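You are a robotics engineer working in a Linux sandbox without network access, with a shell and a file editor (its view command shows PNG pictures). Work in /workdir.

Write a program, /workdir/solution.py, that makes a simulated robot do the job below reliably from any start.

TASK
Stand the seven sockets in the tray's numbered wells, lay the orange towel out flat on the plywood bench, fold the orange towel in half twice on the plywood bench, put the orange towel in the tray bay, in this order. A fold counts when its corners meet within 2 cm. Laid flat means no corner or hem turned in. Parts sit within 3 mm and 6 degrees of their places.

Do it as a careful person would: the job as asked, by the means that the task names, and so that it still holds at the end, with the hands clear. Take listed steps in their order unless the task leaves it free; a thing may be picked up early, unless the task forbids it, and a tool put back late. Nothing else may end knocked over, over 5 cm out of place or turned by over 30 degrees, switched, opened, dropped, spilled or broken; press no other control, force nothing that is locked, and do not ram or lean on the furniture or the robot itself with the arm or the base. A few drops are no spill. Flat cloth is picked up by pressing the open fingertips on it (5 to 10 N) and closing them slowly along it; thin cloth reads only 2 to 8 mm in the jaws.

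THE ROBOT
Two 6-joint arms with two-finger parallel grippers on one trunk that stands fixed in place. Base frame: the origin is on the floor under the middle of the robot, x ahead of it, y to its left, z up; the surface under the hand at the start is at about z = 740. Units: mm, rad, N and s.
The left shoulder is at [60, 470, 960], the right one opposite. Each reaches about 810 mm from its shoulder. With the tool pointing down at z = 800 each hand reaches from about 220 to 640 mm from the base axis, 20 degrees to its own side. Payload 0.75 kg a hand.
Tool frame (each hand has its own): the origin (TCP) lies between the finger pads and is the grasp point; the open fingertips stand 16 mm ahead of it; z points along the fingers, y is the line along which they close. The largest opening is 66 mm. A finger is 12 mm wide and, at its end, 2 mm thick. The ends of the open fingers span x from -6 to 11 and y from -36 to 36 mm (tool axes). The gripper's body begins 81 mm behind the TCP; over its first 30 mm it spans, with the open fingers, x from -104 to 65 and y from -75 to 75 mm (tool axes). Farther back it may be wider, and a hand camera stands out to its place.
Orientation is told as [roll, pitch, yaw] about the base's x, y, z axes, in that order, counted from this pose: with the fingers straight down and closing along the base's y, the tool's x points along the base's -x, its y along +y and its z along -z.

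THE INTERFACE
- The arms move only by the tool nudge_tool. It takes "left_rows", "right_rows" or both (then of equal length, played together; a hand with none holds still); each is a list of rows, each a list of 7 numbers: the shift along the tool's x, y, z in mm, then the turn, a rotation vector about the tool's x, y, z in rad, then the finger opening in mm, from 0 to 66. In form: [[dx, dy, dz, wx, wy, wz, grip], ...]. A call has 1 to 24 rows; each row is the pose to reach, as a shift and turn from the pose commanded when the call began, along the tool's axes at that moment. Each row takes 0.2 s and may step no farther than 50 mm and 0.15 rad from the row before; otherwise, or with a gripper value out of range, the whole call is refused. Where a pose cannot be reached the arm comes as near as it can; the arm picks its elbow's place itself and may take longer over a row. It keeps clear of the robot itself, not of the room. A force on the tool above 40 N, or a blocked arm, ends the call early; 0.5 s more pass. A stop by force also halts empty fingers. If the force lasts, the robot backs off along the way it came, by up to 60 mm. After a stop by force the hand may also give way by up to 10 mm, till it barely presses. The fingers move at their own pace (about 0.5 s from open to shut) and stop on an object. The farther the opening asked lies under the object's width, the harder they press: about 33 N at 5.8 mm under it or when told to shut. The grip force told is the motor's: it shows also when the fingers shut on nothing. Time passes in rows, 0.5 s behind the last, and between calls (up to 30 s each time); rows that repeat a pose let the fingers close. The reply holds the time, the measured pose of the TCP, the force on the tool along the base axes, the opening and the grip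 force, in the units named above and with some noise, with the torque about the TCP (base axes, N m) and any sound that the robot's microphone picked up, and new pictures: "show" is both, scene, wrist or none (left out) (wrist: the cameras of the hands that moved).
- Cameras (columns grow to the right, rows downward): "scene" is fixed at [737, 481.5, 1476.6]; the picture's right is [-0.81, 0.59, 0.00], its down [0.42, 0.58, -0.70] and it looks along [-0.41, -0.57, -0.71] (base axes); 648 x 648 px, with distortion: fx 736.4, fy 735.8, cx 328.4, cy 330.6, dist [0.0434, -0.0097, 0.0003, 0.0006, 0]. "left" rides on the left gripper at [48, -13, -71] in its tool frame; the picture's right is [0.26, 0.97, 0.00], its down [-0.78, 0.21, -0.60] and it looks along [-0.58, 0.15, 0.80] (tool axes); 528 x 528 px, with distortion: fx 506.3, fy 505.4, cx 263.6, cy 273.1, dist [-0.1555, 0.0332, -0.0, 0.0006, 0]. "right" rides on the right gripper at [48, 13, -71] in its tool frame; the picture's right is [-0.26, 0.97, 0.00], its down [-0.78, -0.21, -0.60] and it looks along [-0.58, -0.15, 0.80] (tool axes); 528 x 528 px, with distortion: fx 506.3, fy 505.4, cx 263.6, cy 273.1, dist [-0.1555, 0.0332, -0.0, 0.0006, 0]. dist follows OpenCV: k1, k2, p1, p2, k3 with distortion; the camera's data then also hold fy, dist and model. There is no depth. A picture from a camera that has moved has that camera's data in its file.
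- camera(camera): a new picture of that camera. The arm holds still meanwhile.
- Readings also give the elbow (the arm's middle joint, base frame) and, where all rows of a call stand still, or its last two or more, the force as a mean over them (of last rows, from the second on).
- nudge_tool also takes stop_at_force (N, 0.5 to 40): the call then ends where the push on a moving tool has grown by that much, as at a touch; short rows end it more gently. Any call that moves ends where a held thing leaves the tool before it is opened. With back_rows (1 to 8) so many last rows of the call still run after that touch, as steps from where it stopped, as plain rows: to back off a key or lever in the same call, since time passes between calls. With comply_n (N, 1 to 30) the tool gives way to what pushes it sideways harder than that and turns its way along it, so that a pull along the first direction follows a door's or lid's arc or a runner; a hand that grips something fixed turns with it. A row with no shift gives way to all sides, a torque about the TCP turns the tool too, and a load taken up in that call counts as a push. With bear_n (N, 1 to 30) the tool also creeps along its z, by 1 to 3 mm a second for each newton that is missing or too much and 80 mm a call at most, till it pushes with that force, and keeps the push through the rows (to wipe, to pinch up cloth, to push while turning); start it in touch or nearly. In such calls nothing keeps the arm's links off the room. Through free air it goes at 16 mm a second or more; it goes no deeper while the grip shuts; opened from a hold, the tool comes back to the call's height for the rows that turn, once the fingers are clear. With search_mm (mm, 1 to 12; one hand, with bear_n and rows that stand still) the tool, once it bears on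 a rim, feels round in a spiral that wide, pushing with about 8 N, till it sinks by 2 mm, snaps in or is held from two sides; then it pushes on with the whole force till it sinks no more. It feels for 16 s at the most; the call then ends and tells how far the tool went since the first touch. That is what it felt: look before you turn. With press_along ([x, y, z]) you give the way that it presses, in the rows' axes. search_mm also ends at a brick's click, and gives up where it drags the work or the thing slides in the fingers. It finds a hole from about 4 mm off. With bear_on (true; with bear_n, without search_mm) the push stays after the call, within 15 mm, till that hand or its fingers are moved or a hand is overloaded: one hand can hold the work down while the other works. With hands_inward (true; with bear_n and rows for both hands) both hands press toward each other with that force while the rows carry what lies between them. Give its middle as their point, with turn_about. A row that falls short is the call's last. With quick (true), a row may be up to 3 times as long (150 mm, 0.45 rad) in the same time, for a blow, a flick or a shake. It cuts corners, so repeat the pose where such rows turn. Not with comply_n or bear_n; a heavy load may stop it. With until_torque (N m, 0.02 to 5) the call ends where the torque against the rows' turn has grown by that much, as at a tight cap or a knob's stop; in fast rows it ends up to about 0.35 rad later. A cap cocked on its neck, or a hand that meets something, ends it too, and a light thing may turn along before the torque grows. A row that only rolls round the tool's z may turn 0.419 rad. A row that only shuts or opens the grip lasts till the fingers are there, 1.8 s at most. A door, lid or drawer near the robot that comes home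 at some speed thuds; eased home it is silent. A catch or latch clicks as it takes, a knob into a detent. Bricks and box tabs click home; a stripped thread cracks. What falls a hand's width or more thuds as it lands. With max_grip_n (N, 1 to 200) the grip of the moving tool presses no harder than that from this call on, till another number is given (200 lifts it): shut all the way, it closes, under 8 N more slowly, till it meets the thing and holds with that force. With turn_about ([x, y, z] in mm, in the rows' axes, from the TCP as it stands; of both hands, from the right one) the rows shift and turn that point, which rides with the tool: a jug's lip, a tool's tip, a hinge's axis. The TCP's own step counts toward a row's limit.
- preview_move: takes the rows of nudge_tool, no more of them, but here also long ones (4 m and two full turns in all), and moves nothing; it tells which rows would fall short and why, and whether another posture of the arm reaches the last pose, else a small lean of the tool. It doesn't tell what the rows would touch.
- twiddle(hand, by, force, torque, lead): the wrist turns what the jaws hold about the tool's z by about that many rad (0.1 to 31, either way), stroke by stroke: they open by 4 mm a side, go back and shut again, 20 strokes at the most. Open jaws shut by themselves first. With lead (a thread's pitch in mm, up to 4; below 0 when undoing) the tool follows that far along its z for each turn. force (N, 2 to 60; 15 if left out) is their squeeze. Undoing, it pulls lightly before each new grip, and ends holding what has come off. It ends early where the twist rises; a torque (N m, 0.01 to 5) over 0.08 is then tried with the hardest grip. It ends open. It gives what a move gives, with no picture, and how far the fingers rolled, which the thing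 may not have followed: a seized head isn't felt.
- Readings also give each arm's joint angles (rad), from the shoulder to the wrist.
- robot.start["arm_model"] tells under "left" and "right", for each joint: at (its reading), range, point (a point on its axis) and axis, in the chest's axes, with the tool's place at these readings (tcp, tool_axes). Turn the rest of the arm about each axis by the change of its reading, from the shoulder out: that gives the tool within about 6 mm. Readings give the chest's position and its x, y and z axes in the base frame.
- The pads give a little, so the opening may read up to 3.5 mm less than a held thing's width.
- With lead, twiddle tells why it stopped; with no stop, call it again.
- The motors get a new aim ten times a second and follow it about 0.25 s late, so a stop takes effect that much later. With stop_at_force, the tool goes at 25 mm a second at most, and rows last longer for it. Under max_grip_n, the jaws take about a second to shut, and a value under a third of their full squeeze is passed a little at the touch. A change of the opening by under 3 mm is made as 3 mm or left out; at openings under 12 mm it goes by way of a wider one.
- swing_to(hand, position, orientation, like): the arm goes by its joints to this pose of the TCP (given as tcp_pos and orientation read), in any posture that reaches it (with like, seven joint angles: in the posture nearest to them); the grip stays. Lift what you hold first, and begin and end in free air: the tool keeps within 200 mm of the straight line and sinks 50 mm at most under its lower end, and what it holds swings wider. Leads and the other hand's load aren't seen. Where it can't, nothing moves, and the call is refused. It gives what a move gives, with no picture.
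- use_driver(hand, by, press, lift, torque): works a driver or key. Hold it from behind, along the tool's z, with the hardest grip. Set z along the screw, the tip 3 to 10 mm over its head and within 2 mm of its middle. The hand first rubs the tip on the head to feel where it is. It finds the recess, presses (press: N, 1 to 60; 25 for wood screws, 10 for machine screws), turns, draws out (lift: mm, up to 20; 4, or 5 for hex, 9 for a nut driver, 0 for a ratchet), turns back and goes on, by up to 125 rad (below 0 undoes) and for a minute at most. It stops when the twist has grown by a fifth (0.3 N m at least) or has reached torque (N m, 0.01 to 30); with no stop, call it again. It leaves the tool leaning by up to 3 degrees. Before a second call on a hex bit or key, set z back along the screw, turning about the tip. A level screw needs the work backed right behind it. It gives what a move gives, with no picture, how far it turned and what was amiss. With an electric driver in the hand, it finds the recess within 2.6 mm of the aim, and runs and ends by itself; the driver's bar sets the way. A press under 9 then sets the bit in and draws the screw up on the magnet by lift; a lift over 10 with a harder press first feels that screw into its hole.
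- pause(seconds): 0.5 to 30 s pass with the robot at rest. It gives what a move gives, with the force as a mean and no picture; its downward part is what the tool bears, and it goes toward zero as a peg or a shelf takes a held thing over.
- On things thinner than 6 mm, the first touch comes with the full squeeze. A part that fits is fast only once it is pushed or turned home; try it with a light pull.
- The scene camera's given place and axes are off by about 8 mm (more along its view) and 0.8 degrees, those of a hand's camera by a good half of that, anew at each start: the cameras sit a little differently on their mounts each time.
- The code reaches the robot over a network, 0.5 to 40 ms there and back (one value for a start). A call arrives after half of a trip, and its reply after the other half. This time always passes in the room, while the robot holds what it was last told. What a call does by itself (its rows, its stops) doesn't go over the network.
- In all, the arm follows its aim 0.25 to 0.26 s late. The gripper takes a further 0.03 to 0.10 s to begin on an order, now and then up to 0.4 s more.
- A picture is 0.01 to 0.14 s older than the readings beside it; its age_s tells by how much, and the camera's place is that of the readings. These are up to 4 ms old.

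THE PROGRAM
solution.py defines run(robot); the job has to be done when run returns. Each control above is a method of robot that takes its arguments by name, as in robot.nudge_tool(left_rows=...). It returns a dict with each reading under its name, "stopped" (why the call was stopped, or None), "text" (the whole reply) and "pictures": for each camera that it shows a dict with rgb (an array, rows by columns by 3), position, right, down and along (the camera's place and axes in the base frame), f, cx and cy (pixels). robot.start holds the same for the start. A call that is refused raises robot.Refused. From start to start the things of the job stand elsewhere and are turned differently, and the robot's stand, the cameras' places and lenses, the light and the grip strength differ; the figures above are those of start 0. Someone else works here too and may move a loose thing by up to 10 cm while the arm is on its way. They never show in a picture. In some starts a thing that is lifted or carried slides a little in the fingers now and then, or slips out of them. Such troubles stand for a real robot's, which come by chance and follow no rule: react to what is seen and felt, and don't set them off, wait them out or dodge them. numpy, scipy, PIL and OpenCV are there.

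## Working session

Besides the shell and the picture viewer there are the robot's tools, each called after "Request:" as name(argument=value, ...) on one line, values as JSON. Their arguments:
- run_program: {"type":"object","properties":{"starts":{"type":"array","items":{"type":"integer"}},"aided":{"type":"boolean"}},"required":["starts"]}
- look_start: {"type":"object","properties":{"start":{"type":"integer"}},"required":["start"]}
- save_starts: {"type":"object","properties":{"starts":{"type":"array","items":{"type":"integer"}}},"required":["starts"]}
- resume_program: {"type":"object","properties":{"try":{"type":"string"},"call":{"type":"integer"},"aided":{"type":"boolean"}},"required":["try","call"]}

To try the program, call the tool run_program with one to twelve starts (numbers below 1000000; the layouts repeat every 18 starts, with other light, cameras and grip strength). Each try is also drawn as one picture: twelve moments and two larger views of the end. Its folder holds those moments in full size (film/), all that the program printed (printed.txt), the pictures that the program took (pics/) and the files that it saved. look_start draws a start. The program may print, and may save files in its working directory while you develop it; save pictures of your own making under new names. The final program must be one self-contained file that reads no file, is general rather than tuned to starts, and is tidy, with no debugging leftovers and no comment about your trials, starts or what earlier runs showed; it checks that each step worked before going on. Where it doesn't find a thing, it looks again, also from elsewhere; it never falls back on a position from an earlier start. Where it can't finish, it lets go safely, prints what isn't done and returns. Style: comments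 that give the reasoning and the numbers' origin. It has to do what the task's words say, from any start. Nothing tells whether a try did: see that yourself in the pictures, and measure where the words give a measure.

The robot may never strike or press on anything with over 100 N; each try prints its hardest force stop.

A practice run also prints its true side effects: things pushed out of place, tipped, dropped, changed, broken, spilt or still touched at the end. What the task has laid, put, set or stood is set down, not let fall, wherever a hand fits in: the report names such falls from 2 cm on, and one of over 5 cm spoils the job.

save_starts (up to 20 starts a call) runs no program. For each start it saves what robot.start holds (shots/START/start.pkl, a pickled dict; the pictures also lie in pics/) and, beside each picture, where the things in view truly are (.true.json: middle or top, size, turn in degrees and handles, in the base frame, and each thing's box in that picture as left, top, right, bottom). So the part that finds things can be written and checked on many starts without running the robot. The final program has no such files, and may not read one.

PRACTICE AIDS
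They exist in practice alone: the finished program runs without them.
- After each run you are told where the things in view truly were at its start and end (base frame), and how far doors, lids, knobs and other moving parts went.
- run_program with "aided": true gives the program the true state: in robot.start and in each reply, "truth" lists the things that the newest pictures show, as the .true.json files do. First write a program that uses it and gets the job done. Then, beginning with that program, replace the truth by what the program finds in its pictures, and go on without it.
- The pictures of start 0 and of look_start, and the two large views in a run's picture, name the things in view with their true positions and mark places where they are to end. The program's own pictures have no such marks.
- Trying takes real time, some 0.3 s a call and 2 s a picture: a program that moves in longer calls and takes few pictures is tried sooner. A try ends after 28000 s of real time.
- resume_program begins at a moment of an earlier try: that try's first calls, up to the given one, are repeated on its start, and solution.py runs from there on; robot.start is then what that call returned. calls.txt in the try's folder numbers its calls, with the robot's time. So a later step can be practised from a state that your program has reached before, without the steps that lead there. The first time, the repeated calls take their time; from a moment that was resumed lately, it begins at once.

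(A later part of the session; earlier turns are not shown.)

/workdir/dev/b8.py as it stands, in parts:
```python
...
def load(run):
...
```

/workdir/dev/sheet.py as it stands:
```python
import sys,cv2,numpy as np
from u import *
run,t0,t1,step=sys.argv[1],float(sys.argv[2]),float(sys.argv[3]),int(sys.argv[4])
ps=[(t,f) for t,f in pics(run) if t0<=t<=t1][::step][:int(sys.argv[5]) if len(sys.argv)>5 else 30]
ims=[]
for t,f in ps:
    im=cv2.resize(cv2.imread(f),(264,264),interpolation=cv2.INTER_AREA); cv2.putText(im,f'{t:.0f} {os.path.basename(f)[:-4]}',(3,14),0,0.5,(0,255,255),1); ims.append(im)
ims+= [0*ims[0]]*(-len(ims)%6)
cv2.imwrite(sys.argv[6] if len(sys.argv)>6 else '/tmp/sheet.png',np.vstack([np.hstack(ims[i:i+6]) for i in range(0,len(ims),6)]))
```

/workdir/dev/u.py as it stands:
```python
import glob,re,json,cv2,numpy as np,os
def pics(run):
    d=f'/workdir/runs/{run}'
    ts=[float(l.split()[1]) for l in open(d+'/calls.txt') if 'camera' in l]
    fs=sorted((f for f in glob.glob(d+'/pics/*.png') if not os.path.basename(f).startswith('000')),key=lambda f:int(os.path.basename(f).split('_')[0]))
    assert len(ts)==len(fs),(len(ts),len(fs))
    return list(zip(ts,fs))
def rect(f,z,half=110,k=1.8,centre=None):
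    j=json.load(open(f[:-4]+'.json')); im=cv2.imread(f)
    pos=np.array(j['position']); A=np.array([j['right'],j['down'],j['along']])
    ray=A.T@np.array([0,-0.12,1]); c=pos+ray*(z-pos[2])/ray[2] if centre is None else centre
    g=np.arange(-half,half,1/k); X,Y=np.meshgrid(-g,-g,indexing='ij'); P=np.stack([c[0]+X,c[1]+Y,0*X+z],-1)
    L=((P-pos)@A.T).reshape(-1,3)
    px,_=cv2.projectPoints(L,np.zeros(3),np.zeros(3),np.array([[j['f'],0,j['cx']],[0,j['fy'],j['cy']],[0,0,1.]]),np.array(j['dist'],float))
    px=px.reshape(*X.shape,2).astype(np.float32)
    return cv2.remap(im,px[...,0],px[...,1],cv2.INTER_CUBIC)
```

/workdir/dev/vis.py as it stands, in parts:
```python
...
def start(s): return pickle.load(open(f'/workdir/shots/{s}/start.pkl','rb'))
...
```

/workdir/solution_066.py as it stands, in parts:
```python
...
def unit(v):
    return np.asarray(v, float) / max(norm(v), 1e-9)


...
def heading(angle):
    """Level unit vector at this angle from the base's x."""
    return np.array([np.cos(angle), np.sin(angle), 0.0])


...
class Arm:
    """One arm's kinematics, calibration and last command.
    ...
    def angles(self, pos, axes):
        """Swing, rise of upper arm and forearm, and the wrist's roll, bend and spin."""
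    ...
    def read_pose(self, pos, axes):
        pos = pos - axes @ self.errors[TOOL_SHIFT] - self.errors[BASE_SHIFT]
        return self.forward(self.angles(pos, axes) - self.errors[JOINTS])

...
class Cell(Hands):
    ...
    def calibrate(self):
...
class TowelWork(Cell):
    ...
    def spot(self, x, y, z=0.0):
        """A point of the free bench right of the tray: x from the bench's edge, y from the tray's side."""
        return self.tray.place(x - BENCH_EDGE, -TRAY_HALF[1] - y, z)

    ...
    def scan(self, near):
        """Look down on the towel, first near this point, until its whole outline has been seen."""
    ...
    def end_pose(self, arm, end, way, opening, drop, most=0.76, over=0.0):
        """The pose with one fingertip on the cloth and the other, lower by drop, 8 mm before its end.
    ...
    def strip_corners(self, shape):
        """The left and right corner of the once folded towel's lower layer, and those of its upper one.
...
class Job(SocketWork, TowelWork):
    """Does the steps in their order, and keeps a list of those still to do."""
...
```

View /tmp/s1.png

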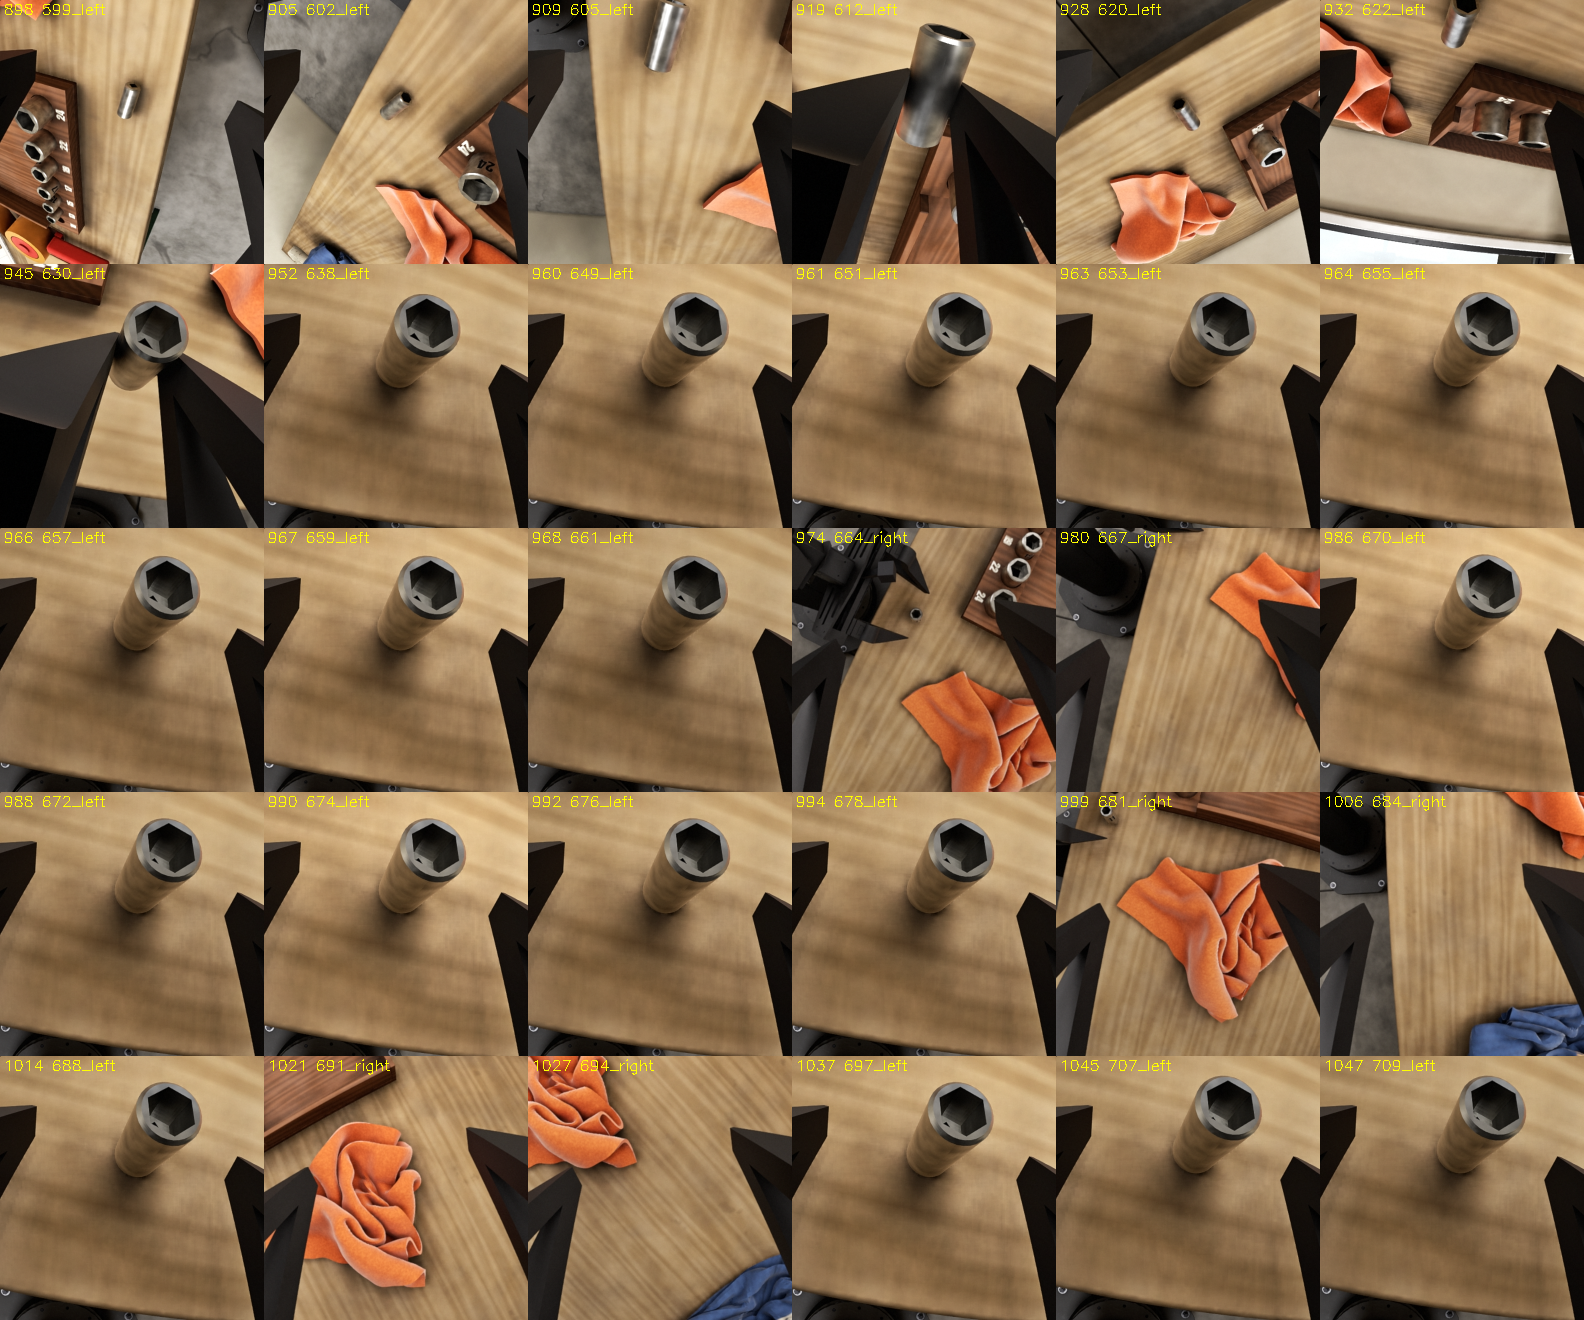

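View /tmp/s0.png

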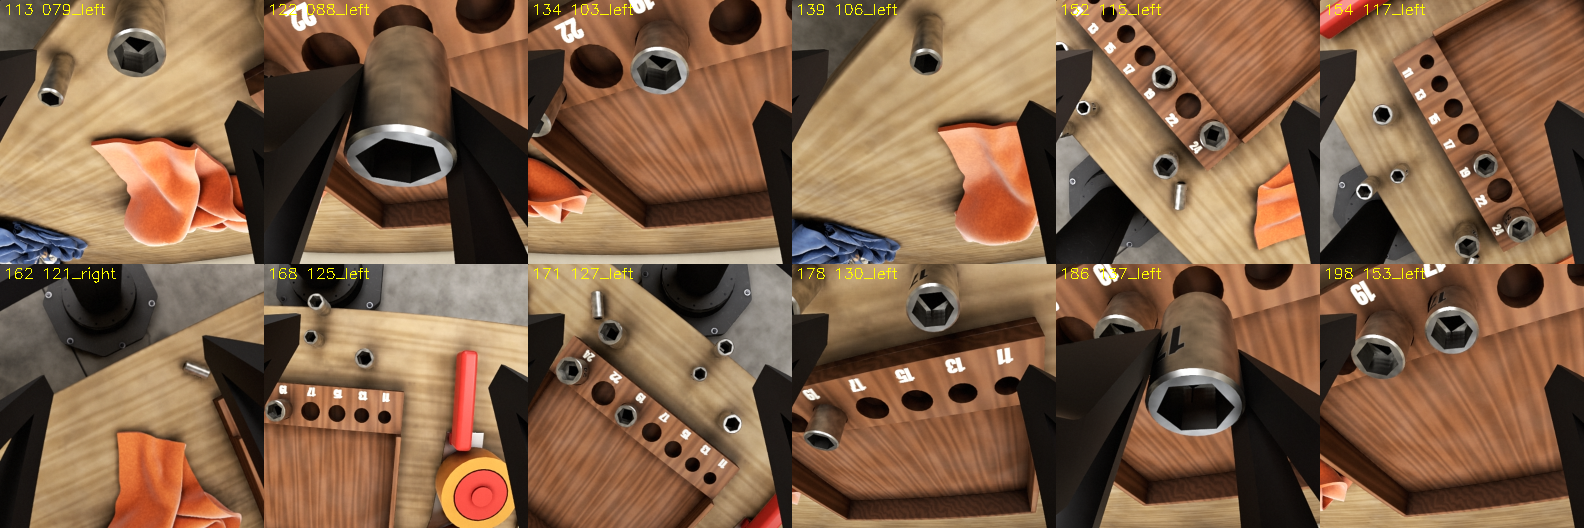

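```bash
cd /workdir/dev; cat > p1.py <<'P'
import sys; sys.path.insert(0,'/workdir')
import solution_066 as S, pickle, json, glob, numpy as np
from u import *
np.set_printoptions(precision=2,suppress=True,linewidth=200)
f=sorted(glob.glob('/workdir/shots/*/start.pkl'))[0]; st=pickle.load(open(f,'rb')); arm=S.Arm('left',st)
j0=json.load(open('/workdir/runs/066_start632/pics/000_left.json')) if os.path.exists('/workdir/runs/066_start632/pics/000_left.json') else None
for t,f in pics('066_start632'):
    if 900<t<965 and 'left' in f or t>1290 and 'left' in f:
        j=json.load(open(f[:-4]+'.json')); A=np.array([j['right'],j['down'],j['along']]); axes=A.T@arm.mount_axes; pos=np.array(j['position'])-axes@arm.mount_pos
        print(t,pos,'z',axes[:,2],'x',axes[:,0],arm.angles(pos,axes))
        if 944<t<953: pickle.dump((pos,axes),open(f'/tmp/pose{t:.0f}.pkl','wb')); print(repr(pos.tolist()),repr(axes.round(5).tolist()))
P
python3 p1.py; python3 sheet.py 066_start583 1380 1460 1 18 /tmp/s2.png; python3 sheet.py 066_start583 2090 2223 1 24 /tmp/s3.png; cd ..; sed -n 1,62p src/f_towel.py; grep -n "def scan" -A48 src/f_towel.py; grep -n "let_go_at" src/f_towel.py
```

```text
904.9 [375.27 155.47 888.02] z [-0.42 -0.26 -0.87] x [-0.33  0.94 -0.12] [-0.58  0.83 -0.43 -0.47  1.4   0.82]
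908.9 [346.71  21.28 830.23] z [ 0.03  0.   -1.  ] x [0.17 0.99 0.01] [-1.01  0.62 -0.37  0.03  1.19  0.72]
918.9 [362.28  -1.   835.24] z [ 0.03  0.01 -1.  ] x [-1.   -0.02 -0.03] [-1.01  0.51 -0.25  0.03  1.31 -1.04]
928.4 [223.34   3.37 877.21] z [ 0.36  0.21 -0.91] x [-0.75  0.64 -0.15] [-1.39  0.7  -0.34  0.41  1.4  -0.82]
931.7 [288.   -12.4  830.44] z [ 0.7  -0.02 -0.71] x [-0.71 -0.04 -0.7 ] [-1.39  0.66 -0.62  0.94  1.01 -1.97]
944.8 [342.72  -3.42 827.61] z [ 0.74 -0.02 -0.67] x [0.67 0.02 0.74] [-1.29  0.63 -0.63  1.05  0.96  1.19]
[342.724484145162, -3.4198756507671177, 827.6136290292345] [[0.67012, 0.00067, 0.74221], [0.01791, -0.99973, -0.01531], [0.74197, 0.02361, -0.67005]]
952.4 [341.05  -9.83 766.1 ] z [ 0.74 -0.03 -0.68] x [0.68 0.04 0.74] [-1.3   0.49 -0.74  1.11  0.9   1.06]
[341.0479580684964, -9.825912719116959, 766.1043482003074] [[0.67653, 0.00362, 0.7364], [0.03738, -0.99881, -0.02942], [0.73549, 0.04737, -0.67587]]
959.8 [340.62  -9.32 765.54] z [ 0.74 -0.03 -0.68] x [0.68 0.05 0.73] [-1.3   0.49 -0.74  1.11  0.9   1.04]
961.2 [340.63  -9.43 765.55] z [ 0.74 -0.03 -0.68] x [0.68 0.05 0.73] [-1.3   0.49 -0.74  1.11  0.9   1.04]
962.6 [340.63  -9.44 765.55] z [ 0.74 -0.03 -0.68] x [0.68 0.05 0.73] [-1.3   0.49 -0.74  1.11  0.9   1.04]
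964.0 [340.63  -9.55 765.55] z [ 0.74 -0.03 -0.68] x [0.68 0.05 0.73] [-1.3   0.49 -0.74  1.11  0.9   1.04]
1301.5 [339.67  -9.62 765.06] z [ 0.73 -0.03 -0.68] x [0.68 0.06 0.73] [-1.3   0.49 -0.74  1.11  0.89  1.04]
# ======================================================================================
# The towel
# ======================================================================================

LONG, SHORT, THICK = 434.0, 290.0, 4.0      # the towel, measured in pictures
DIAGONAL = float(np.hypot(LONG, SHORT))
# Fingertips tend to slide over flat cloth. Set down on either side of a corner, this far from
# its point, they push its hems up instead.
INSET, STRADDLE = 21.0, 64.0
SPAN = 410.0        # between the hands when a long hem is just taut
# Where the left hand lays its corner, from the bench's edge and from the tray's side: this it
# reaches wherever the tray stands, clear of the tray and of the robot's stand.
NEAR, SIDE = 85.0, 44.0
HEM_INSET = 25.0    # from a corner to where a hand takes the hem
LAYER = 6.0         # from one layer of the folded towel to the next
# Openings for taking a hem: a wide one copes with waves, a narrow one leaves a short tail that lands where it should.
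WIDE, NARROW = 42.0, 27.0
TAIL = 15.0         # how far beyond the fingertips that tail lands
# Where the first fold lays its upper corners, from the lower ones (left and right, measured like spot).
# The upper layer has the shorter way round the second fold, so it is set off to the left by half of
# that. Cloth resists shear, so this comes with a slight turn.
SET_OFF = np.array([[2.5, -10.0], [-4.0, -12.0]])
DRIFT = np.array([[-7.0, 0.0], [-3.0, 0.0]])    # how far laying it drags the lower corners along
SPREADS = 16        # spreading mostly takes three to six steps


class Tip:
    """A point of the towel's outline that may be a corner."""

    def __init__(self, point, inward, score):
        self.point, self.inward, self.score = point, inward, score

    @property
    def hold(self):
        return self.point + INSET * self.inward


class Survey:
    """Maps of the bench, in steps of 1 mm, put together from pictures."""

    def __init__(self, grid, blue):
        self.points, self.blue, self.views = grid.points(BENCH + THICK), blue, []
        self.seen, self.pale, self.bare = np.zeros((3, *grid.shape), bool)

    def add(self, view, tray):
        orange, seen = view.resample(self.points, view.orange(tray))
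        r, _, b = cv2.split(cv2.blur(view.resample(self.points)[0], (5, 5)).astype(float))
        pale = seen & (orange < 0.3)
        self.seen |= seen
        self.pale |= pale       # a fold may hide bench in one picture, but never the reverse
        self.bare |= pale & (r < 240)
        self.blue = np.where(pale, 0.75 * b > r + 5, self.blue)
        self.views.append(view)

    def towel(self):
        """The largest orange patch, or None. Overexposed places look alike: they count where cloth is on both sides."""
        cloth = self.seen & ~self.pale
        patches = ndimage.label(ndimage.binary_opening(cloth, iterations=1))[0]
        far = cv2.distanceTransform(np.uint8((patches == 0) | (np.bincount(patches.ravel())[patches] < 500)), cv2.DIST_L2, 5) > 45
        between = cv2.distanceTransform(np.uint8(~far), cv2.DIST_L2, 5) > 45
        labels, count = ndimage.label(ndimage.binary_closing(cloth | (between & self.seen & ~self.bare), iterations=3))
        sizes = np.bincount(labels.ravel())[1:]
260:    def scan(self, near):
261-        """Look down on the towel, first near this point, until its whole outline has been seen."""
262-        grid = Grid(self.spot(-90, 700), self.spot(560, -330), 1.0)
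263-        survey = Survey(grid, self.shirt[1] if self.shirt else np.zeros(grid.shape, bool))
264-        searches = [self.spot(x, y) for x, y in ((170, 230), (330, 120), (330, 400), (100, 480), (200, -150))]
265-        target, mask, tried = near, None, []
266-        for _ in range(8):
267-            arm = self.look_down(target, 450) or self.look_down(target, 330)
268-            tried.append(target)
269-            if arm:
270-                survey.add(self.look(arm), self.tray)
271-            mask = survey.towel()
272-            if mask is None:
273-                if not searches:
274-                    break
275-                target = searches.pop(0)
276-                continue
277-            unseen = survey.points[ndimage.binary_dilation(mask, iterations=3) & ~mask & ~survey.seen]
278-            if len(unseen) < 12:
279-                break
280-            # Aim a little beyond the unseen stretch that lies farthest from all aims so far.
281-            edge = unseen[np.min([np.linalg.norm(unseen - aim, axis=1) for aim in tried], 0).argmax()]
282-            target = unseen[np.linalg.norm(unseen - edge, axis=1) < 250].mean(0)
283-        if mask is None:
284-            raise Stuck("the towel is not to be seen")
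285-        self.shirt = grid, ndimage.binary_opening(survey.blue, iterations=3)
286-        shape = Shape(grid, mask, survey.views)
287-        dbg_scan(self, grid, mask, shape)  #DBG
288-        return shape
289-
290-    # ---- handling ----
291-
292-    def free_for(self, pose, opening):
293-        """True if a hand in this pose touches nothing but the towel: the shirt would come along."""
294-        grid, blue = self.shirt
295-        near = pose[0] + np.array([(x, y, TIP) for x in (-18, 0, 18) for y in np.linspace(-1, 1, 7) * (opening / 2 + 14)]) @ pose[1].T
296-        return not grid.read(blue, near).any() and self.clearance((pose[0] + 3 * UP, pose[1]), opening, self.in_wells()) > 3
297-
298-    def pinch_pose(self, arm, point, along, goal=None, turned=0.0, opening=STRADDLE):
299-        """The best pose for a pinch whose ridge runs about along this direction, or None.
300-
301-        The wrist must be left room to turn the cloth by an angle on its way to goal.
302-        """
303-        best, out = (np.inf, None), arm.outward(point)
304-        swing = 0.0 if goal is None else turned - wrap(arm.outward(goal) - out)
305-        for off in (0, -0.25, 0.25, -0.5, 0.5) if self.measure(point)[0] > 6 else ():
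306-            towards = out + wrap(bearing(along) + off - out, np.pi)
307-            for yaw in (towards, towards + np.pi):
308-                spin = max(abs(wrap(yaw - out)), abs(wrap(yaw - out) + swing))
239:        self.let_go_at = []     # where the hands last let go of the towel, and how sure that it was a corner
443:        self.let_go_at = [(arm.tip, tip.score)]
471:        self.let_go_at = [(arm.tip, 1.0 if diagonal else tip.score) for arm, tip in zip(self.arms, tips)]
549:            for point, score in self.let_go_at:     # a corner stays creased from the pinch
560:        ends = [point for point, _ in self.let_go_at] if self.steps[-1:] == ["diagonal"] else []
599:        self.let_go_at = []
631:        self.steps, self.let_go_at = [], []
861:        self.steps, self.let_go_at = [], []
868:            self.steps, self.let_go_at = [], []
```

View /tmp/s2.png

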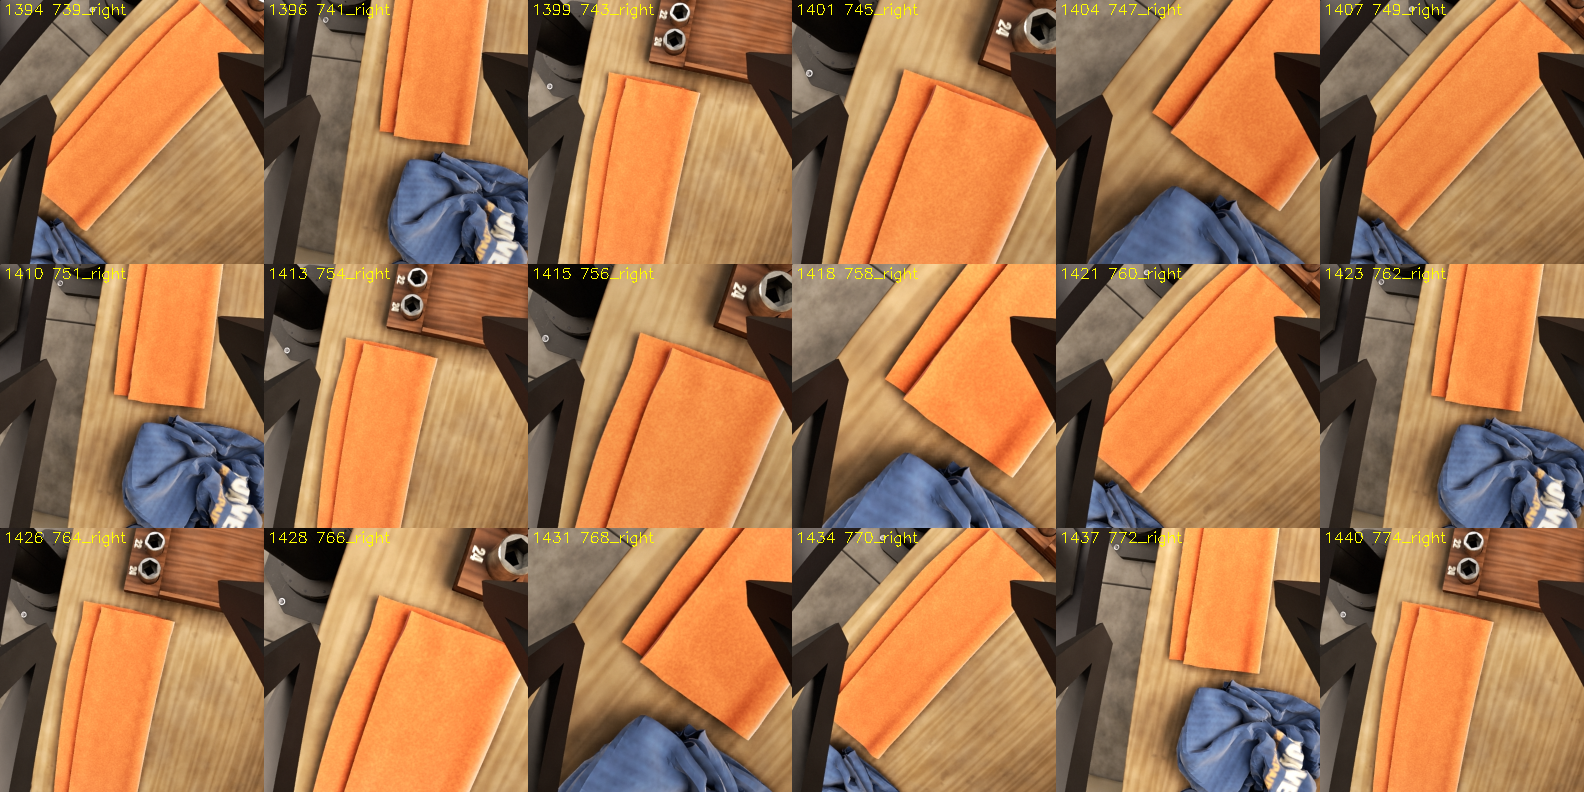

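View /tmp/s3.png

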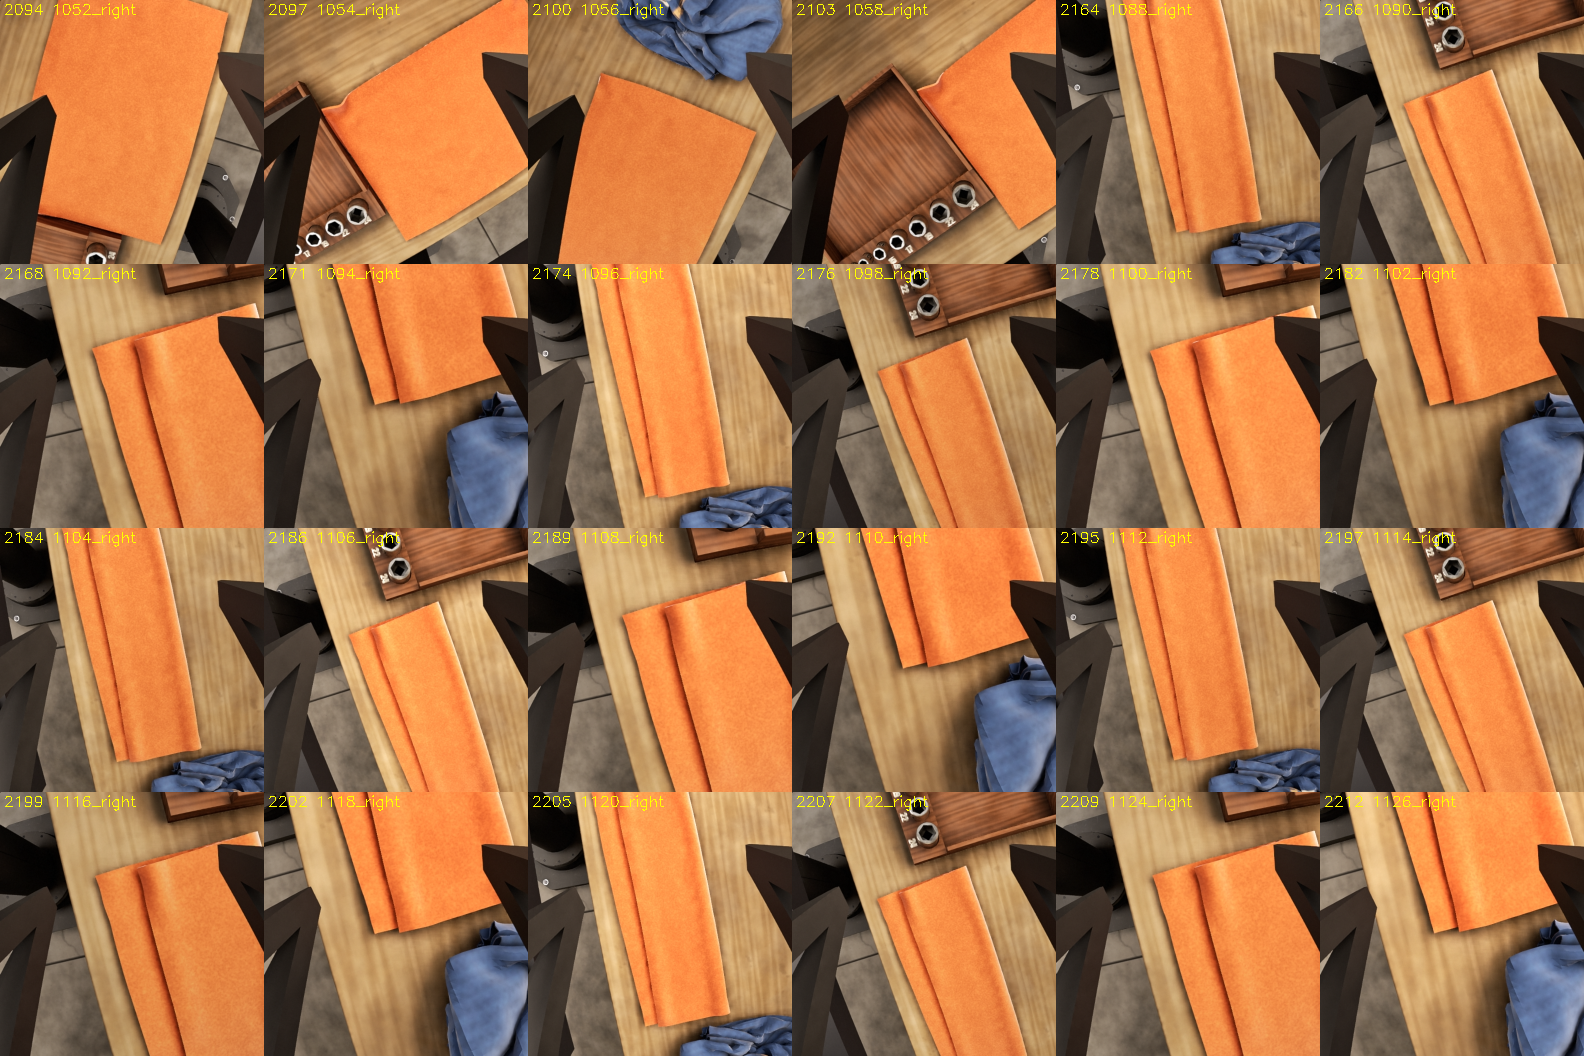

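Request:
save_starts(starts=[583,632])

```text
shots/583: start.pkl, pics/000_scene.true.json, pics/000_right.true.json, pics/000_left.true.json
shots/632: start.pkl, pics/000_scene.true.json, pics/000_right.true.json, pics/000_left.true.json
```

```bash
cd /workdir; sed -n 228,259p src/f_towel.py; sed -n 309,625p src/f_towel.py
```

```text
    closed = min((gap - narrower) / max(gap - 16, 1), 1)
    over = turn(closed * max(roll - np.arcsin(line[2]), 0) * np.cross(way, UP))
    tip = pos + TIP * axes[:, 2] + (gap * line - narrower * over @ line) / 2 * [1, 1, -1]
    return tip - TIP * over @ axes[:, 2], over @ axes


class TowelWork(Cell):
    """Spreads the towel, folds it and lays it in the bay."""

    def __init__(self, robot):
        super().__init__(robot)
        self.let_go_at = []     # where the hands last let go of the towel, and how sure that it was a corner
        self.steps = []         # what was done to spread it since it last hung from one point
        self.hems = np.zeros(2)     # how far from the bench's edge the lower layer's corners were last seen
        self.drops = dict.fromkeys(self.arms, 2.0)      # see take_upper_hem
        self.shirt = None       # a map of the blue shirt that lies beside the free bench
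        self.random = np.random.default_rng(0)

    def spot(self, x, y, z=0.0):
        """A point of the free bench right of the tray: x from the bench's edge, y from the tray's side."""
        return self.tray.place(x - BENCH_EDGE, -TRAY_HALF[1] - y, z)

    def measure(self, point):
        """The inverse of spot."""
        x, y, z = self.tray.local(point)
        return np.array([x + BENCH_EDGE, -TRAY_HALF[1] - y, z])

    def in_wells(self):
        return [Socket(size, self.tray.well(size) - WELL_DEPTH * UP) for size in SIZES]

    # ---- finding ----

                pose = arm.holding_pose(point + THICK * UP, yaw, towards, most=0.7) if spin < 2.75 else None
                if pose and self.free_for(pose, opening):
                    cost = 2 * abs(off) + 0.2 * spin + norm(lean_and_yaw(pose[1])[0])
                    best = min(best, (cost, pose), key=lambda option: option[0])
        return best[1]

    def touch(self, arm, pose, opening, force):
        """Bring the fingertips just over the cloth. Returns the options that press them down on it."""
        self.park(*[other for other in self.arms if other is not arm and other.grip > 0])
        self.travel(arm, (pose[0] + 45 * UP, pose[1]), grip=opening)
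        self.creep(arm, (pose[0] + 3 * UP, pose[1]), -UP, (20, 8, 0))
        return dict(bear_n=force, press_along=[float(k) for k in arm.command[1].T @ -UP])

    def pinch(self, arm, pose, opening=STRADDLE, force=5.0, way=None, roll=0.0):
        """Press the fingertips on the cloth and close them slowly. True if cloth is in the jaws.

        Given the way into the cloth, they close on its end, as closing_pose tells.
        """
        press = self.touch(arm, pose, opening, force)
        if force > 5:
            self.set_grip(arm, opening, 6, **press)
            dbg('pressed', arm.tip, 'outer z', arm.tip[2] - BENCH - arm.gap / 2 * abs(arm.pose[1][2, 1]), arm.force)  #DBG
        for _ in range(3):      # cloth that slides off a pad is taken for a loss, and halts the fingers
            # A finger that ploughs along the bench may dig in, so a hand that rolls over takes more time.
            grips = np.r_[[arm.gap] * (4 if roll else 5), np.linspace(arm.gap - 4, 0, 18 if roll else 12), 0, 0]
            path = [arm.goal if way is None else closing_pose(arm.goal, way, arm.gap, min(max(grip, 8), arm.gap), roll) for grip in grips]
            if not self.play({arm: path}, {arm: grips}, **press):
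                break
        dbg("pinch", arm.name, "tip", arm.tip, "lean", norm(lean_and_yaw(pose[1])[0]), "force", arm.force, "GAP", arm.gap)  #DBG
        return 1.0 < arm.gap < opening - 4

    def rolled_pose(self, arm, tip, way, roll, opening, most=0.76, yaw=None, over=0.0):
        """The pose that closes along way, with the finger on that side raised by roll; or None.

        To reach out, it leans only about the closing line, which leaves the roll as it is.
        It has room to follow that finger while it closes, and to roll over as far as over.
        """
        out = arm.outward(tip)
        towards = out + wrap(bearing(way) + np.pi / 2 - out, np.pi)
        yaw = towards if yaw is None else yaw + wrap(towards - yaw, np.pi)
        for pitch in np.arange(0, most, 0.03):
            axes, last = (turn(k * np.cross(way, UP)) @ tool_axes(yaw, pitch, towards) for k in (roll, over or roll))
            point = tip + 5.4 * abs(axes[2, 0]) * UP
            pose, shut = (point - TIP * axes[:, 2], axes), (point + 0.6 * opening * way - 4 * UP - TIP * last[:, 2], last)
            if (arm.reaches(*pose) and arm.reaches(*shut) and self.free_for(pose, opening)
                    and (not over or self.clearance((shut[0] + 7 * UP, last), 0.0, self.in_wells(), body=RAIL) > 6)):
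                return pose
        return None

    def end_pose(self, arm, end, way, opening, drop, most=0.76, over=0.0):
        """The pose with one fingertip on the cloth and the other, lower by drop, 8 mm before its end.

        way points into the cloth. None if out of reach.
        """
        poses = (self.rolled_pose(arm, end - 8 * way + opening / 2 * (np.cos(roll) * way + np.sin(roll) * UP), way, roll, opening, most, over=over)
                 for roll in drop / opening - np.array([0, 0.04, 0.08]))
        return next(filter(None, poses), None)

    def sweep(self, routes, speed=150.0, towards=None):
        """Lead the fingertips through lists of (point, yaw), the arms in step, at this many mm/s."""
        routes = {arm: [(arm.goal[0] + TIP * arm.goal[1][:, 2], lean_and_yaw(arm.goal[1])[1])] + list(route)
                  for arm, route in routes.items()}
        paths = {arm: [] for arm in routes}
        for leg in range(len(next(iter(routes.values()))) - 1):
            count = max(int(np.ceil(norm(route[leg + 1][0] - route[leg][0]) / (0.2 * speed) + 1e-6)) for route in routes.values())
            for arm, route in routes.items():
                (a, _), (b, _) = route[leg:leg + 2]
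                yaw_a, yaw_b = (arm.outward(p) + wrap(yaw - arm.outward(p)) for p, yaw in route[leg:leg + 2])
                for k in np.arange(1, count + 1) / count:
                    paths[arm].append(self.carrying_pose(arm, a + k * (b - a), yaw_a + k * (yaw_b - yaw_a), towards))
        return self.play({arm: path + path[-1:] for arm, path in paths.items()})

    @staticmethod
    def carrying_pose(arm, tip, yaw, towards=None):
        """The most upright pose for the fingertips at a point, or as near to it as they come.

        It leans away from the shoulder, or as nearly towards a given bearing as reach allows.
        """
        out, distance = arm.outward(tip), norm((tip - arm.shoulder)[:2])
        for part in np.arange(0, 1, 0.1) if towards is not None else ():
            pose = arm.holding_pose(tip, yaw, towards + part * wrap(out - towards), most=1.05, slack=10)
            if pose:
                return pose
        towards = out + np.pi * (distance < 300 and tip[2] < BENCH + 200)
        for shift in range(0, 400, 5):      # 450 mm from the shoulder, every height is in reach
            pose = arm.holding_pose(tip + shift * np.sign(450 - distance) * heading(out), yaw, towards, most=1.7, slack=10)
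            if pose:
                return pose
        raise Stuck(f"the {arm.name} hand does not reach {tip.round()}")

    def release(self, *arms, opening=30.0):
        """Open the fingers and raise the hands."""
        self.play({arm: [arm.goal] * 4 for arm in arms}, {arm: np.linspace(8, opening, 4) for arm in arms})
        self.lift_off(*arms)

    def lift_off(self, *arms):
        self.play({arm: arm.glide(arm.goal, (arm.goal[0] + 70 * UP, arm.goal[1]), 20) for arm in arms})

    def give_up_hold(self):
        """After a miss or a slip: lay what still hangs in a hand on the free bench, and let go.

        It is lifted clear first, since cloth that hangs over the bench's edge would pull the rest down.
        """
        for arm in self.arms[::-1] * 3:     # a way that was cut short is taken again
            if arm.grip == 0 and arm.gap > 1.0 and arm.tip[2] > BENCH + 70:
                self.set_grip(self.other(arm), OPEN, 3)
                self.park(self.other(arm))
                here, middle, end = arm.tip, self.spot(230, 200, 470), self.spot(90, 90, 35)
                spin = np.clip(wrap(lean_and_yaw(arm.goal[1])[1] - arm.outward(here)), -2, 2)
                self.sweep({arm: [(place, arm.outward(place) + spin) for place in (at((2 * here + middle) / 3, middle[2]), middle, end)]})
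        for arm in self.arms:
            if arm.grip < OPEN:
                self.release(arm)

    def trail_pose(self, tip):
        """The right hand's pinch for trail (or None), the line's two ends and the turn on the way."""
        start, end = self.spot(392, 412), self.spot(55, 15)
        turned = wrap(bearing(start - end) - bearing(tip.inward))
        return self.pinch_pose(self.right, tip.hold, tip.inward, end, turned), start, end, turned

    def trail(self, tip):
        """Hang the towel from a tip and lay it out in a line that ends where the left hand reaches.

        What hangs lowest, and so trails last, is always a corner.
        """
        arm, (pose, start, end, turned) = self.right, self.trail_pose(tip)
        self.steps = []
        if not self.pinch(arm, pose):
            return self.give_up_hold()
        yaw = lean_and_yaw(pose[1])[1]
        route = [(at(tip.hold, BENCH + 160), yaw), ((tip.hold + start) / 2 + 400 * UP, yaw + turned / 2), (start + 540 * UP, yaw + turned / 2)]
        route += [(start + k * (end - start) + z * UP, yaw + turned * (1 + k) / 2) for k, z in ((0, 490), (0.25, 400), (0.7, 170), (1, 10))]
        if self.sweep({arm: route}):
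            return self.give_up_hold()
        self.let_go_at = [(arm.tip, tip.score)]
        self.release(arm)

    def abreast(self, yaws, *stages, side=SIDE):
        """Lead both hands through stages of (x, height, distance between them). True if a hold is lost."""
        routes = {arm: [(self.spot(x, side + span * (arm is self.right), z), yaws[arm]) for x, z, span in stages] for arm in self.arms}
        return self.sweep(routes) or min(arm.gap for arm in self.arms) < 1.0

    def lift_by_two(self, poses):
        """Pinch with both hands and raise them a little. True if both hold the towel."""
        return (all(self.pinch(arm, poses[arm]) for arm in self.arms)
                and not self.sweep({arm: [(at(arm.tip, BENCH + 90), lean_and_yaw(arm.goal[1])[1])] for arm in self.arms})
                and min(arm.gap for arm in self.arms) > 1.0)

    def shake_out(self, tips, poses, yaws):
        """Lift the towel by two tips, draw it taut between them and lay it down towards the robot."""
        left, right = self.arms
        if not self.lift_by_two(poses) or self.abreast(yaws, (200, 350, norm(left.tip - right.tip) - 15)):
            return self.give_up_hold()
        diagonal = norm(tips[0].point - tips[1].point) > LONG + 20
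        span, near, side = (DIAGONAL - 2 * INSET, 52, 24) if diagonal else (SPAN, NEAR, SIDE)      # short of the shirt
        self.steps.append("diagonal" if diagonal else "hem")
        # Touching down as far ahead as the left hand reaches leaves a way to drag the free hem straight.
        far = next((x for x in range(390, 150, -5)
                    if left.holding_pose(self.spot(x, side, 260), yaws[left], left.outward(self.spot(x, side)), most=1.7, slack=10)), 150)
        stages = (far, 320), (far, 270), (far - 25, 215), (near + 40, 45), (near, 10)
        if self.abreast(yaws, *[(x, z, span) for x, z in stages], side=side):
            return self.give_up_hold()
        self.let_go_at = [(arm.tip, 1.0 if diagonal else tip.score) for arm, tip in zip(self.arms, tips)]
        self.release(left, right)

    def hem_poses(self, shape):
        """Each hand's pinch of the near hem, close to its corner; None if out of reach."""
        a, b = (tip.point for tip in shape.corners()[:2])
        poses = {}
        for arm, point in ((self.left, a + HEM_INSET * unit(b - a)), (self.right, b + HEM_INSET * unit(a - b))):
            point = shape.ring[np.linalg.norm(shape.ring - point, axis=1).argmin()]
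            poses[arm] = self.measure(point)[0] > 10 and self.end_pose(arm, point, np.cross(UP, unit(b - a)), WIDE, 4.0)
        return poses if all(poses.values()) else None

    def take_hem(self, shape):
        """Pinch the near hem by its ends. Returns these, or None."""
        a, b = (tip.point for tip in shape.corners()[:2])
        poses = self.hem_poses(shape)
        return (a, b) if poses and all(self.pinch(arm, poses[arm], WIDE, 10.0, np.cross(UP, unit(b - a))) for arm in self.arms) else None

    def hang_over_edge(self, ends, side):
        """Lift the towel by the hem that the hands hold and lower its free hem behind the bench's edge.

        Drawn over that edge, a hem cannot tuck under. Returns the hands' yaws and distance, or None.
        """
        if ends is None:
            return None
        a, b = ends
        yaws = {arm: lean_and_yaw(arm.goal[1])[1] + self.tray.yaw - np.pi / 2 - bearing(b - a) for arm in self.arms}
        span = min(LONG, norm(a - b) + 28) - 2 * HEM_INSET + 14     # the soft arms yield 14 mm to keep the hem taut
        for stages in (((60, 150), (-25, 315)), ((-25, 215),)):
            if self.abreast(yaws, *[(x, z, span) for x, z in stages], side=side):
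                return None
            self.wait(0.7)      # lets the swing die down
        return yaws, span

    # ---- spreading ----

    def pair_poses(self, a, b):
        """Each hand's pinch of two tips and its yaw for laying them down; None if out of reach."""
        line, poses, yaws = bearing(b.point - a.point), {}, {}
        for arm, tip, inward in ((self.left, a, line), (self.right, b, line + np.pi)):
            # With the line between the hands along the bench's edge, the cloth leaves each hand half forward.
            turned = wrap(-np.pi / 2 - line) + wrap(inward + arm.side * np.pi / 4 - bearing(tip.inward))
            poses[arm] = self.pinch_pose(arm, tip.hold, tip.inward, self.spot(NEAR, 230 - 195 * arm.side), turned)
            if poses[arm] is None:
                return None
            yaws[arm] = lean_and_yaw(poses[arm][1])[1] + turned
        return poses, yaws

    def best_pair(self, tips):
        """The two tips that promise most, with their pinches; None if no pair is worth a try."""
        options = []
        for a in tips:
            for b in tips:
                span = norm(a.point - b.point)
                if span > SHORT + 10 and (a.point - b.point)[1] > 0.3 * span:
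                    # A long hem is the aim. Only opposite corners lie farther apart; laid down
                    # from those, the towel shows all four.
                    if span < LONG + 20:
                        options.append((np.interp(span, (SHORT + 10, LONG - 30), (0.4, 1)) * a.score * b.score, a, b))
                    elif "diagonal" not in self.steps:
                        options.append((0.1 + 0.02 * (a.score + b.score) + 1e-4 * span, a, b))
        for worth, a, b in sorted(options, key=lambda option: -option[0]):
            plan = worth > 0.06 and self.pair_poses(a, b)
            if plan:
                dbg("PAIR", worth, a.point, b.point)  #DBG
                return ((a, b), *plan)
        return None

    def spread(self, shape):
        """Take the towel a step nearer to lying flat."""
        tips, (a, b, _, _) = shape.tips(), (tip.point for tip in shape.corners())
        if shape.area > 0.68 * LONG * SHORT and (a - b) @ heading(self.tray.yaw + np.pi / 2) > max(330, 0.9 * norm(a - b)):
            if not self.hem_poses(shape) and self.steps[-3:] != ["drag"] * 3 and self.drag(shape):
                return self.steps.append("drag")
            if self.hem_poses(shape) and self.steps.count("turn") < 4:
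                self.steps.append("turn")
                return self.turn_over(self.take_hem(shape))
        if "hem" not in self.steps and self.steps.count("pair") < 4:
            for point, score in self.let_go_at:     # a corner stays creased from the pinch
                for tip in sorted(tips, key=lambda tip: norm(tip.hold - point))[:1]:
                    tip.score = max(tip.score, 0.9 * score) if norm(tip.hold - point) < 30 else tip.score
            pair = self.best_pair(tips)
            if pair:
                flap = shape.flap_over(*(tip.point for tip in pair[0])) if self.steps[-1:] == ["diagonal"] else None
                if flap is not None and self.peel(min(tips, key=lambda tip: norm(tip.point - flap)), pair[0][0]):
                    return None
                self.steps.append("pair")
                return self.shake_out(*pair)
        # What stays rolled up along a diagonal is hung from one of its sides.
        ends = [point for point, _ in self.let_go_at] if self.steps[-1:] == ["diagonal"] else []
        tips = [tip for tip in tips if self.trail_pose(tip)[0]]
        if not tips:
            return self.upset(shape)
        # Chance has a say, so that a pinch that fails is not tried for ever.
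        return self.trail(max(tips, key=lambda tip: (0.15 + tip.score) * norm(tip.point - shape.middle) * self.random.uniform(0.6, 1)
                              * (0.3 if any(norm(tip.hold - end) < 40 for end in ends) else 1)))

    def peel(self, flap, corner):
        """Turn a flap back off the hem that starts at corner; lifted, the hem would carry it like a washing line.

        False if the flap is out of reach.
        """
        arm, goal = self.right, self.spot(12, self.measure(corner.point)[1] + 0.85 * norm(flap.point - corner.point), 25)
        turned = 0.6 * wrap(bearing(goal - corner.point) - bearing(flap.point - corner.point))
        pose = self.pinch_pose(arm, flap.hold, flap.inward, goal, turned)
        if pose is None:
            return False
        self.steps.append("peel")
        if self.pinch(arm, pose):
            yaw, way = lean_and_yaw(pose[1])[1], goal - flap.hold
            self.sweep({arm: [(flap.hold + k * way + z * UP, yaw + k * turned) for k, z in ((0.1, 70), (0.4, 130), (0.8, 80), (1, 0))]})
        self.give_up_hold()
        return True

    def turn_over(self, ends):
        """Comb out a towel that is held by a long hem: hang it up and lay it down forwards."""
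        left, side, hold = self.left, SIDE - 4, self.hang_over_edge(ends, SIDE - 4)
        if hold is None:
            return self.give_up_hold()
        yaws, span = hold
        # The left hand lets go as low as it can while the free hem comes up on the bench.
        ends = [(300, 20), (300, 40)] + [(x, 65) for x in range(300, 100, -10)]
        poses = (left.holding_pose(self.spot(x, side, z), yaws[left], left.outward(self.spot(x, side)), most=1.7, slack=10) for x, z in ends)
        x, z = next((end for end, pose in zip(ends, poses) if pose and self.clearance(pose, 30.0, self.in_wells()) > 3), ends[-1])
        arc = [((215 + k * k * (x - 215)) * np.sin(k * np.pi / 2), z + (215 - z) * np.cos(k * np.pi / 2), span) for k in np.arange(1, 7) / 6]
        dbg('turn end', x, z)  #DBG
        if self.abreast(yaws, *arc, side=side):
            return self.give_up_hold()
        self.let_go_at = []
        self.release(*self.arms, opening=40.0)

    def drag(self, shape):
        """Draw the nearly flat towel along by its leading hem, until both hands reach its near corners."""
        ends = np.array([tip.point for tip in shape.corners()[:2]])
        ways = np.array([self.spot(45, 30), self.spot(45, 30 + norm(ends[1] - ends[0]))]) - ends
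        # The corner that has farther to go has the say.
        corner, way = (np.average(k, 0, (ways ** 2).sum(1) + 1) for k in (ends, ways))
        inward = np.cross(UP, np.roll(shape.ring, -15, 0) - np.roll(shape.ring, 15, 0))
        leading = [(point, unit(normal)) for point, normal in zip(shape.ring[::12], inward[::12])
                   if unit(normal) @ unit(way) < -0.6 and self.measure(point)[0] > 10]
        # Pulled in line with that corner, the towel does not swivel about it.
        for point, normal in sorted(leading, key=lambda hold: abs(np.cross(hold[0] - corner, way)[2])):
            for arm in self.arms:
                pose = self.end_pose(arm, point, normal, WIDE, 4.0)
                goal = point + 30 * normal + way + 15 * unit(way)
                if pose and self.rolled_pose(arm, goal + 15 * UP, normal, 0.0, 50.0):
                    if self.pinch(arm, pose, WIDE, 10.0, normal):
                        yaw = lean_and_yaw(pose[1])[1]
                        self.sweep({arm: [(at(arm.tip, BENCH + 30), yaw), (goal + 30 * UP, yaw), (goal + 15 * UP, yaw)]}, 100)
                    self.give_up_hold()
                    tell(self, 'dragged')  #DBG
                    return True
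        return False

    def upset(self, shape):
```

```bash
cd /workdir/dev; cat > p2.py <<'P'
import sys; sys.path.insert(0,'/workdir')
import solution_066 as S, pickle, json, glob, numpy as np, time
from u import *
np.set_printoptions(precision=2,suppress=True,linewidth=200)
def load(f):
    j=json.load(open(f[:-4]+'.json')); j['rgb']=cv2.imread(f)[...,::-1].copy(); return j
class R:
    def __init__(s,run,start): s.start=pickle.load(open(f'/workdir/shots/{start}/start.pkl','rb')); s.p=pics(run); s.i=0
    def camera(s,camera):
        t,f=s.p[s.i]; s.i+=1; assert camera in f,(camera,f); return dict(pictures={camera:load(f)})
def make(run,start):
    r=R(run,start); c=S.Job(r)
    def play(paths,grips=None,**o):
        for arm,p in paths.items(): arm.command=arm.read=arm.read_pose(*p[-1])
    c.play=play; c.calibrate(); return c
if __name__=='__main__':
    c=make('066_start583',583); print(c.tray.pos,c.tray.yaw); 
    for a in c.arms: print(a.name,np.degrees(a.errors[:6]),a.errors[6:12],a.shoulder,a.upper,a.fore,a.hand)
    pickle.dump(([(a.errors,a.camera_pos) for a in c.arms],(*c.tray.pos[:2],c.tray.yaw)),open('/tmp/cal583.pkl','wb'))
    P=c.robot.p
    for t0 in (1394,2164):
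        c.robot.i=next(i for i,(t,f) in enumerate(P) if t>=t0-0.6); c.hems=np.array([43.,43]); c.shirt=None
        c.right.gap=66
        c.look_down=lambda *a:c.right
        sh=c.scan(c.spot(120,240)); cs=c.strip_corners(sh); print(t0,cs)
        lower,upper=cs
        a,b=(c.spot(*k,9) for k in upper); way=np.cross(S.UP,S.unit(b-a))
        for arm,corner in zip(c.arms,(a,b)):
            print(arm.name,[c.end_pose(arm,corner+arm.side*i*S.unit(b-a),way,S.NARROW,2.0) is not None for i in (38,25,18,12)])
        pickle.dump((c.shirt[1],cs),open(f'/tmp/st{t0}.pkl','wb'))
    ahead=S.heading(c.tray.yaw)
    for y in (20,30,40,50,60,70,80,90):
        print(y,''.join('#' if c.end_pose(c.left,c.spot(x,y,9),ahead,S.NARROW,2.0) else '.' for x in range(20,140,5)))
P
timeout 250 python3 p2.py
```

```text
[503.58  21.07 740.  ] -0.0003972170124456494
left [-0.22  0.18  0.12  0.61 -0.55 -0.09] [ 4.44  0.18  0.28  0.71 -2.29 -1.07] [ 60.1 469.9 960.1] 305.80361345150914 300.07322439697947 199.73667665203604
right [ 0.65 -0.1  -0.08 -2.96  0.06 -3.57] [ 3.1  -0.63 -0.05 -0.71  2.29 -1.07] [  60.1 -470.1  960.1] 305.842966242482 299.96906507171695 199.72766458355235
1394 (array([[ 52.35,  30.9 ],
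       [ 58.91, 463.9 ]]), array([[ 86.35,  34.9 ],
       [ 83.91, 469.88]]))
left [False, False, False, False]
right [True, True, True, True]
2164 (array([[ 35.33,  35.42],
       [ 54.23, 465.23]]), array([[ 77.33,  37.92],
       [ 80.23, 471.23]]))
left [False, False, True, True]
right [True, True, True, True]
20 ################........
30 ################........
40 ################........
50 #############...........
60 #########...............
70 ########................
80 ####....................
90 ........................
```

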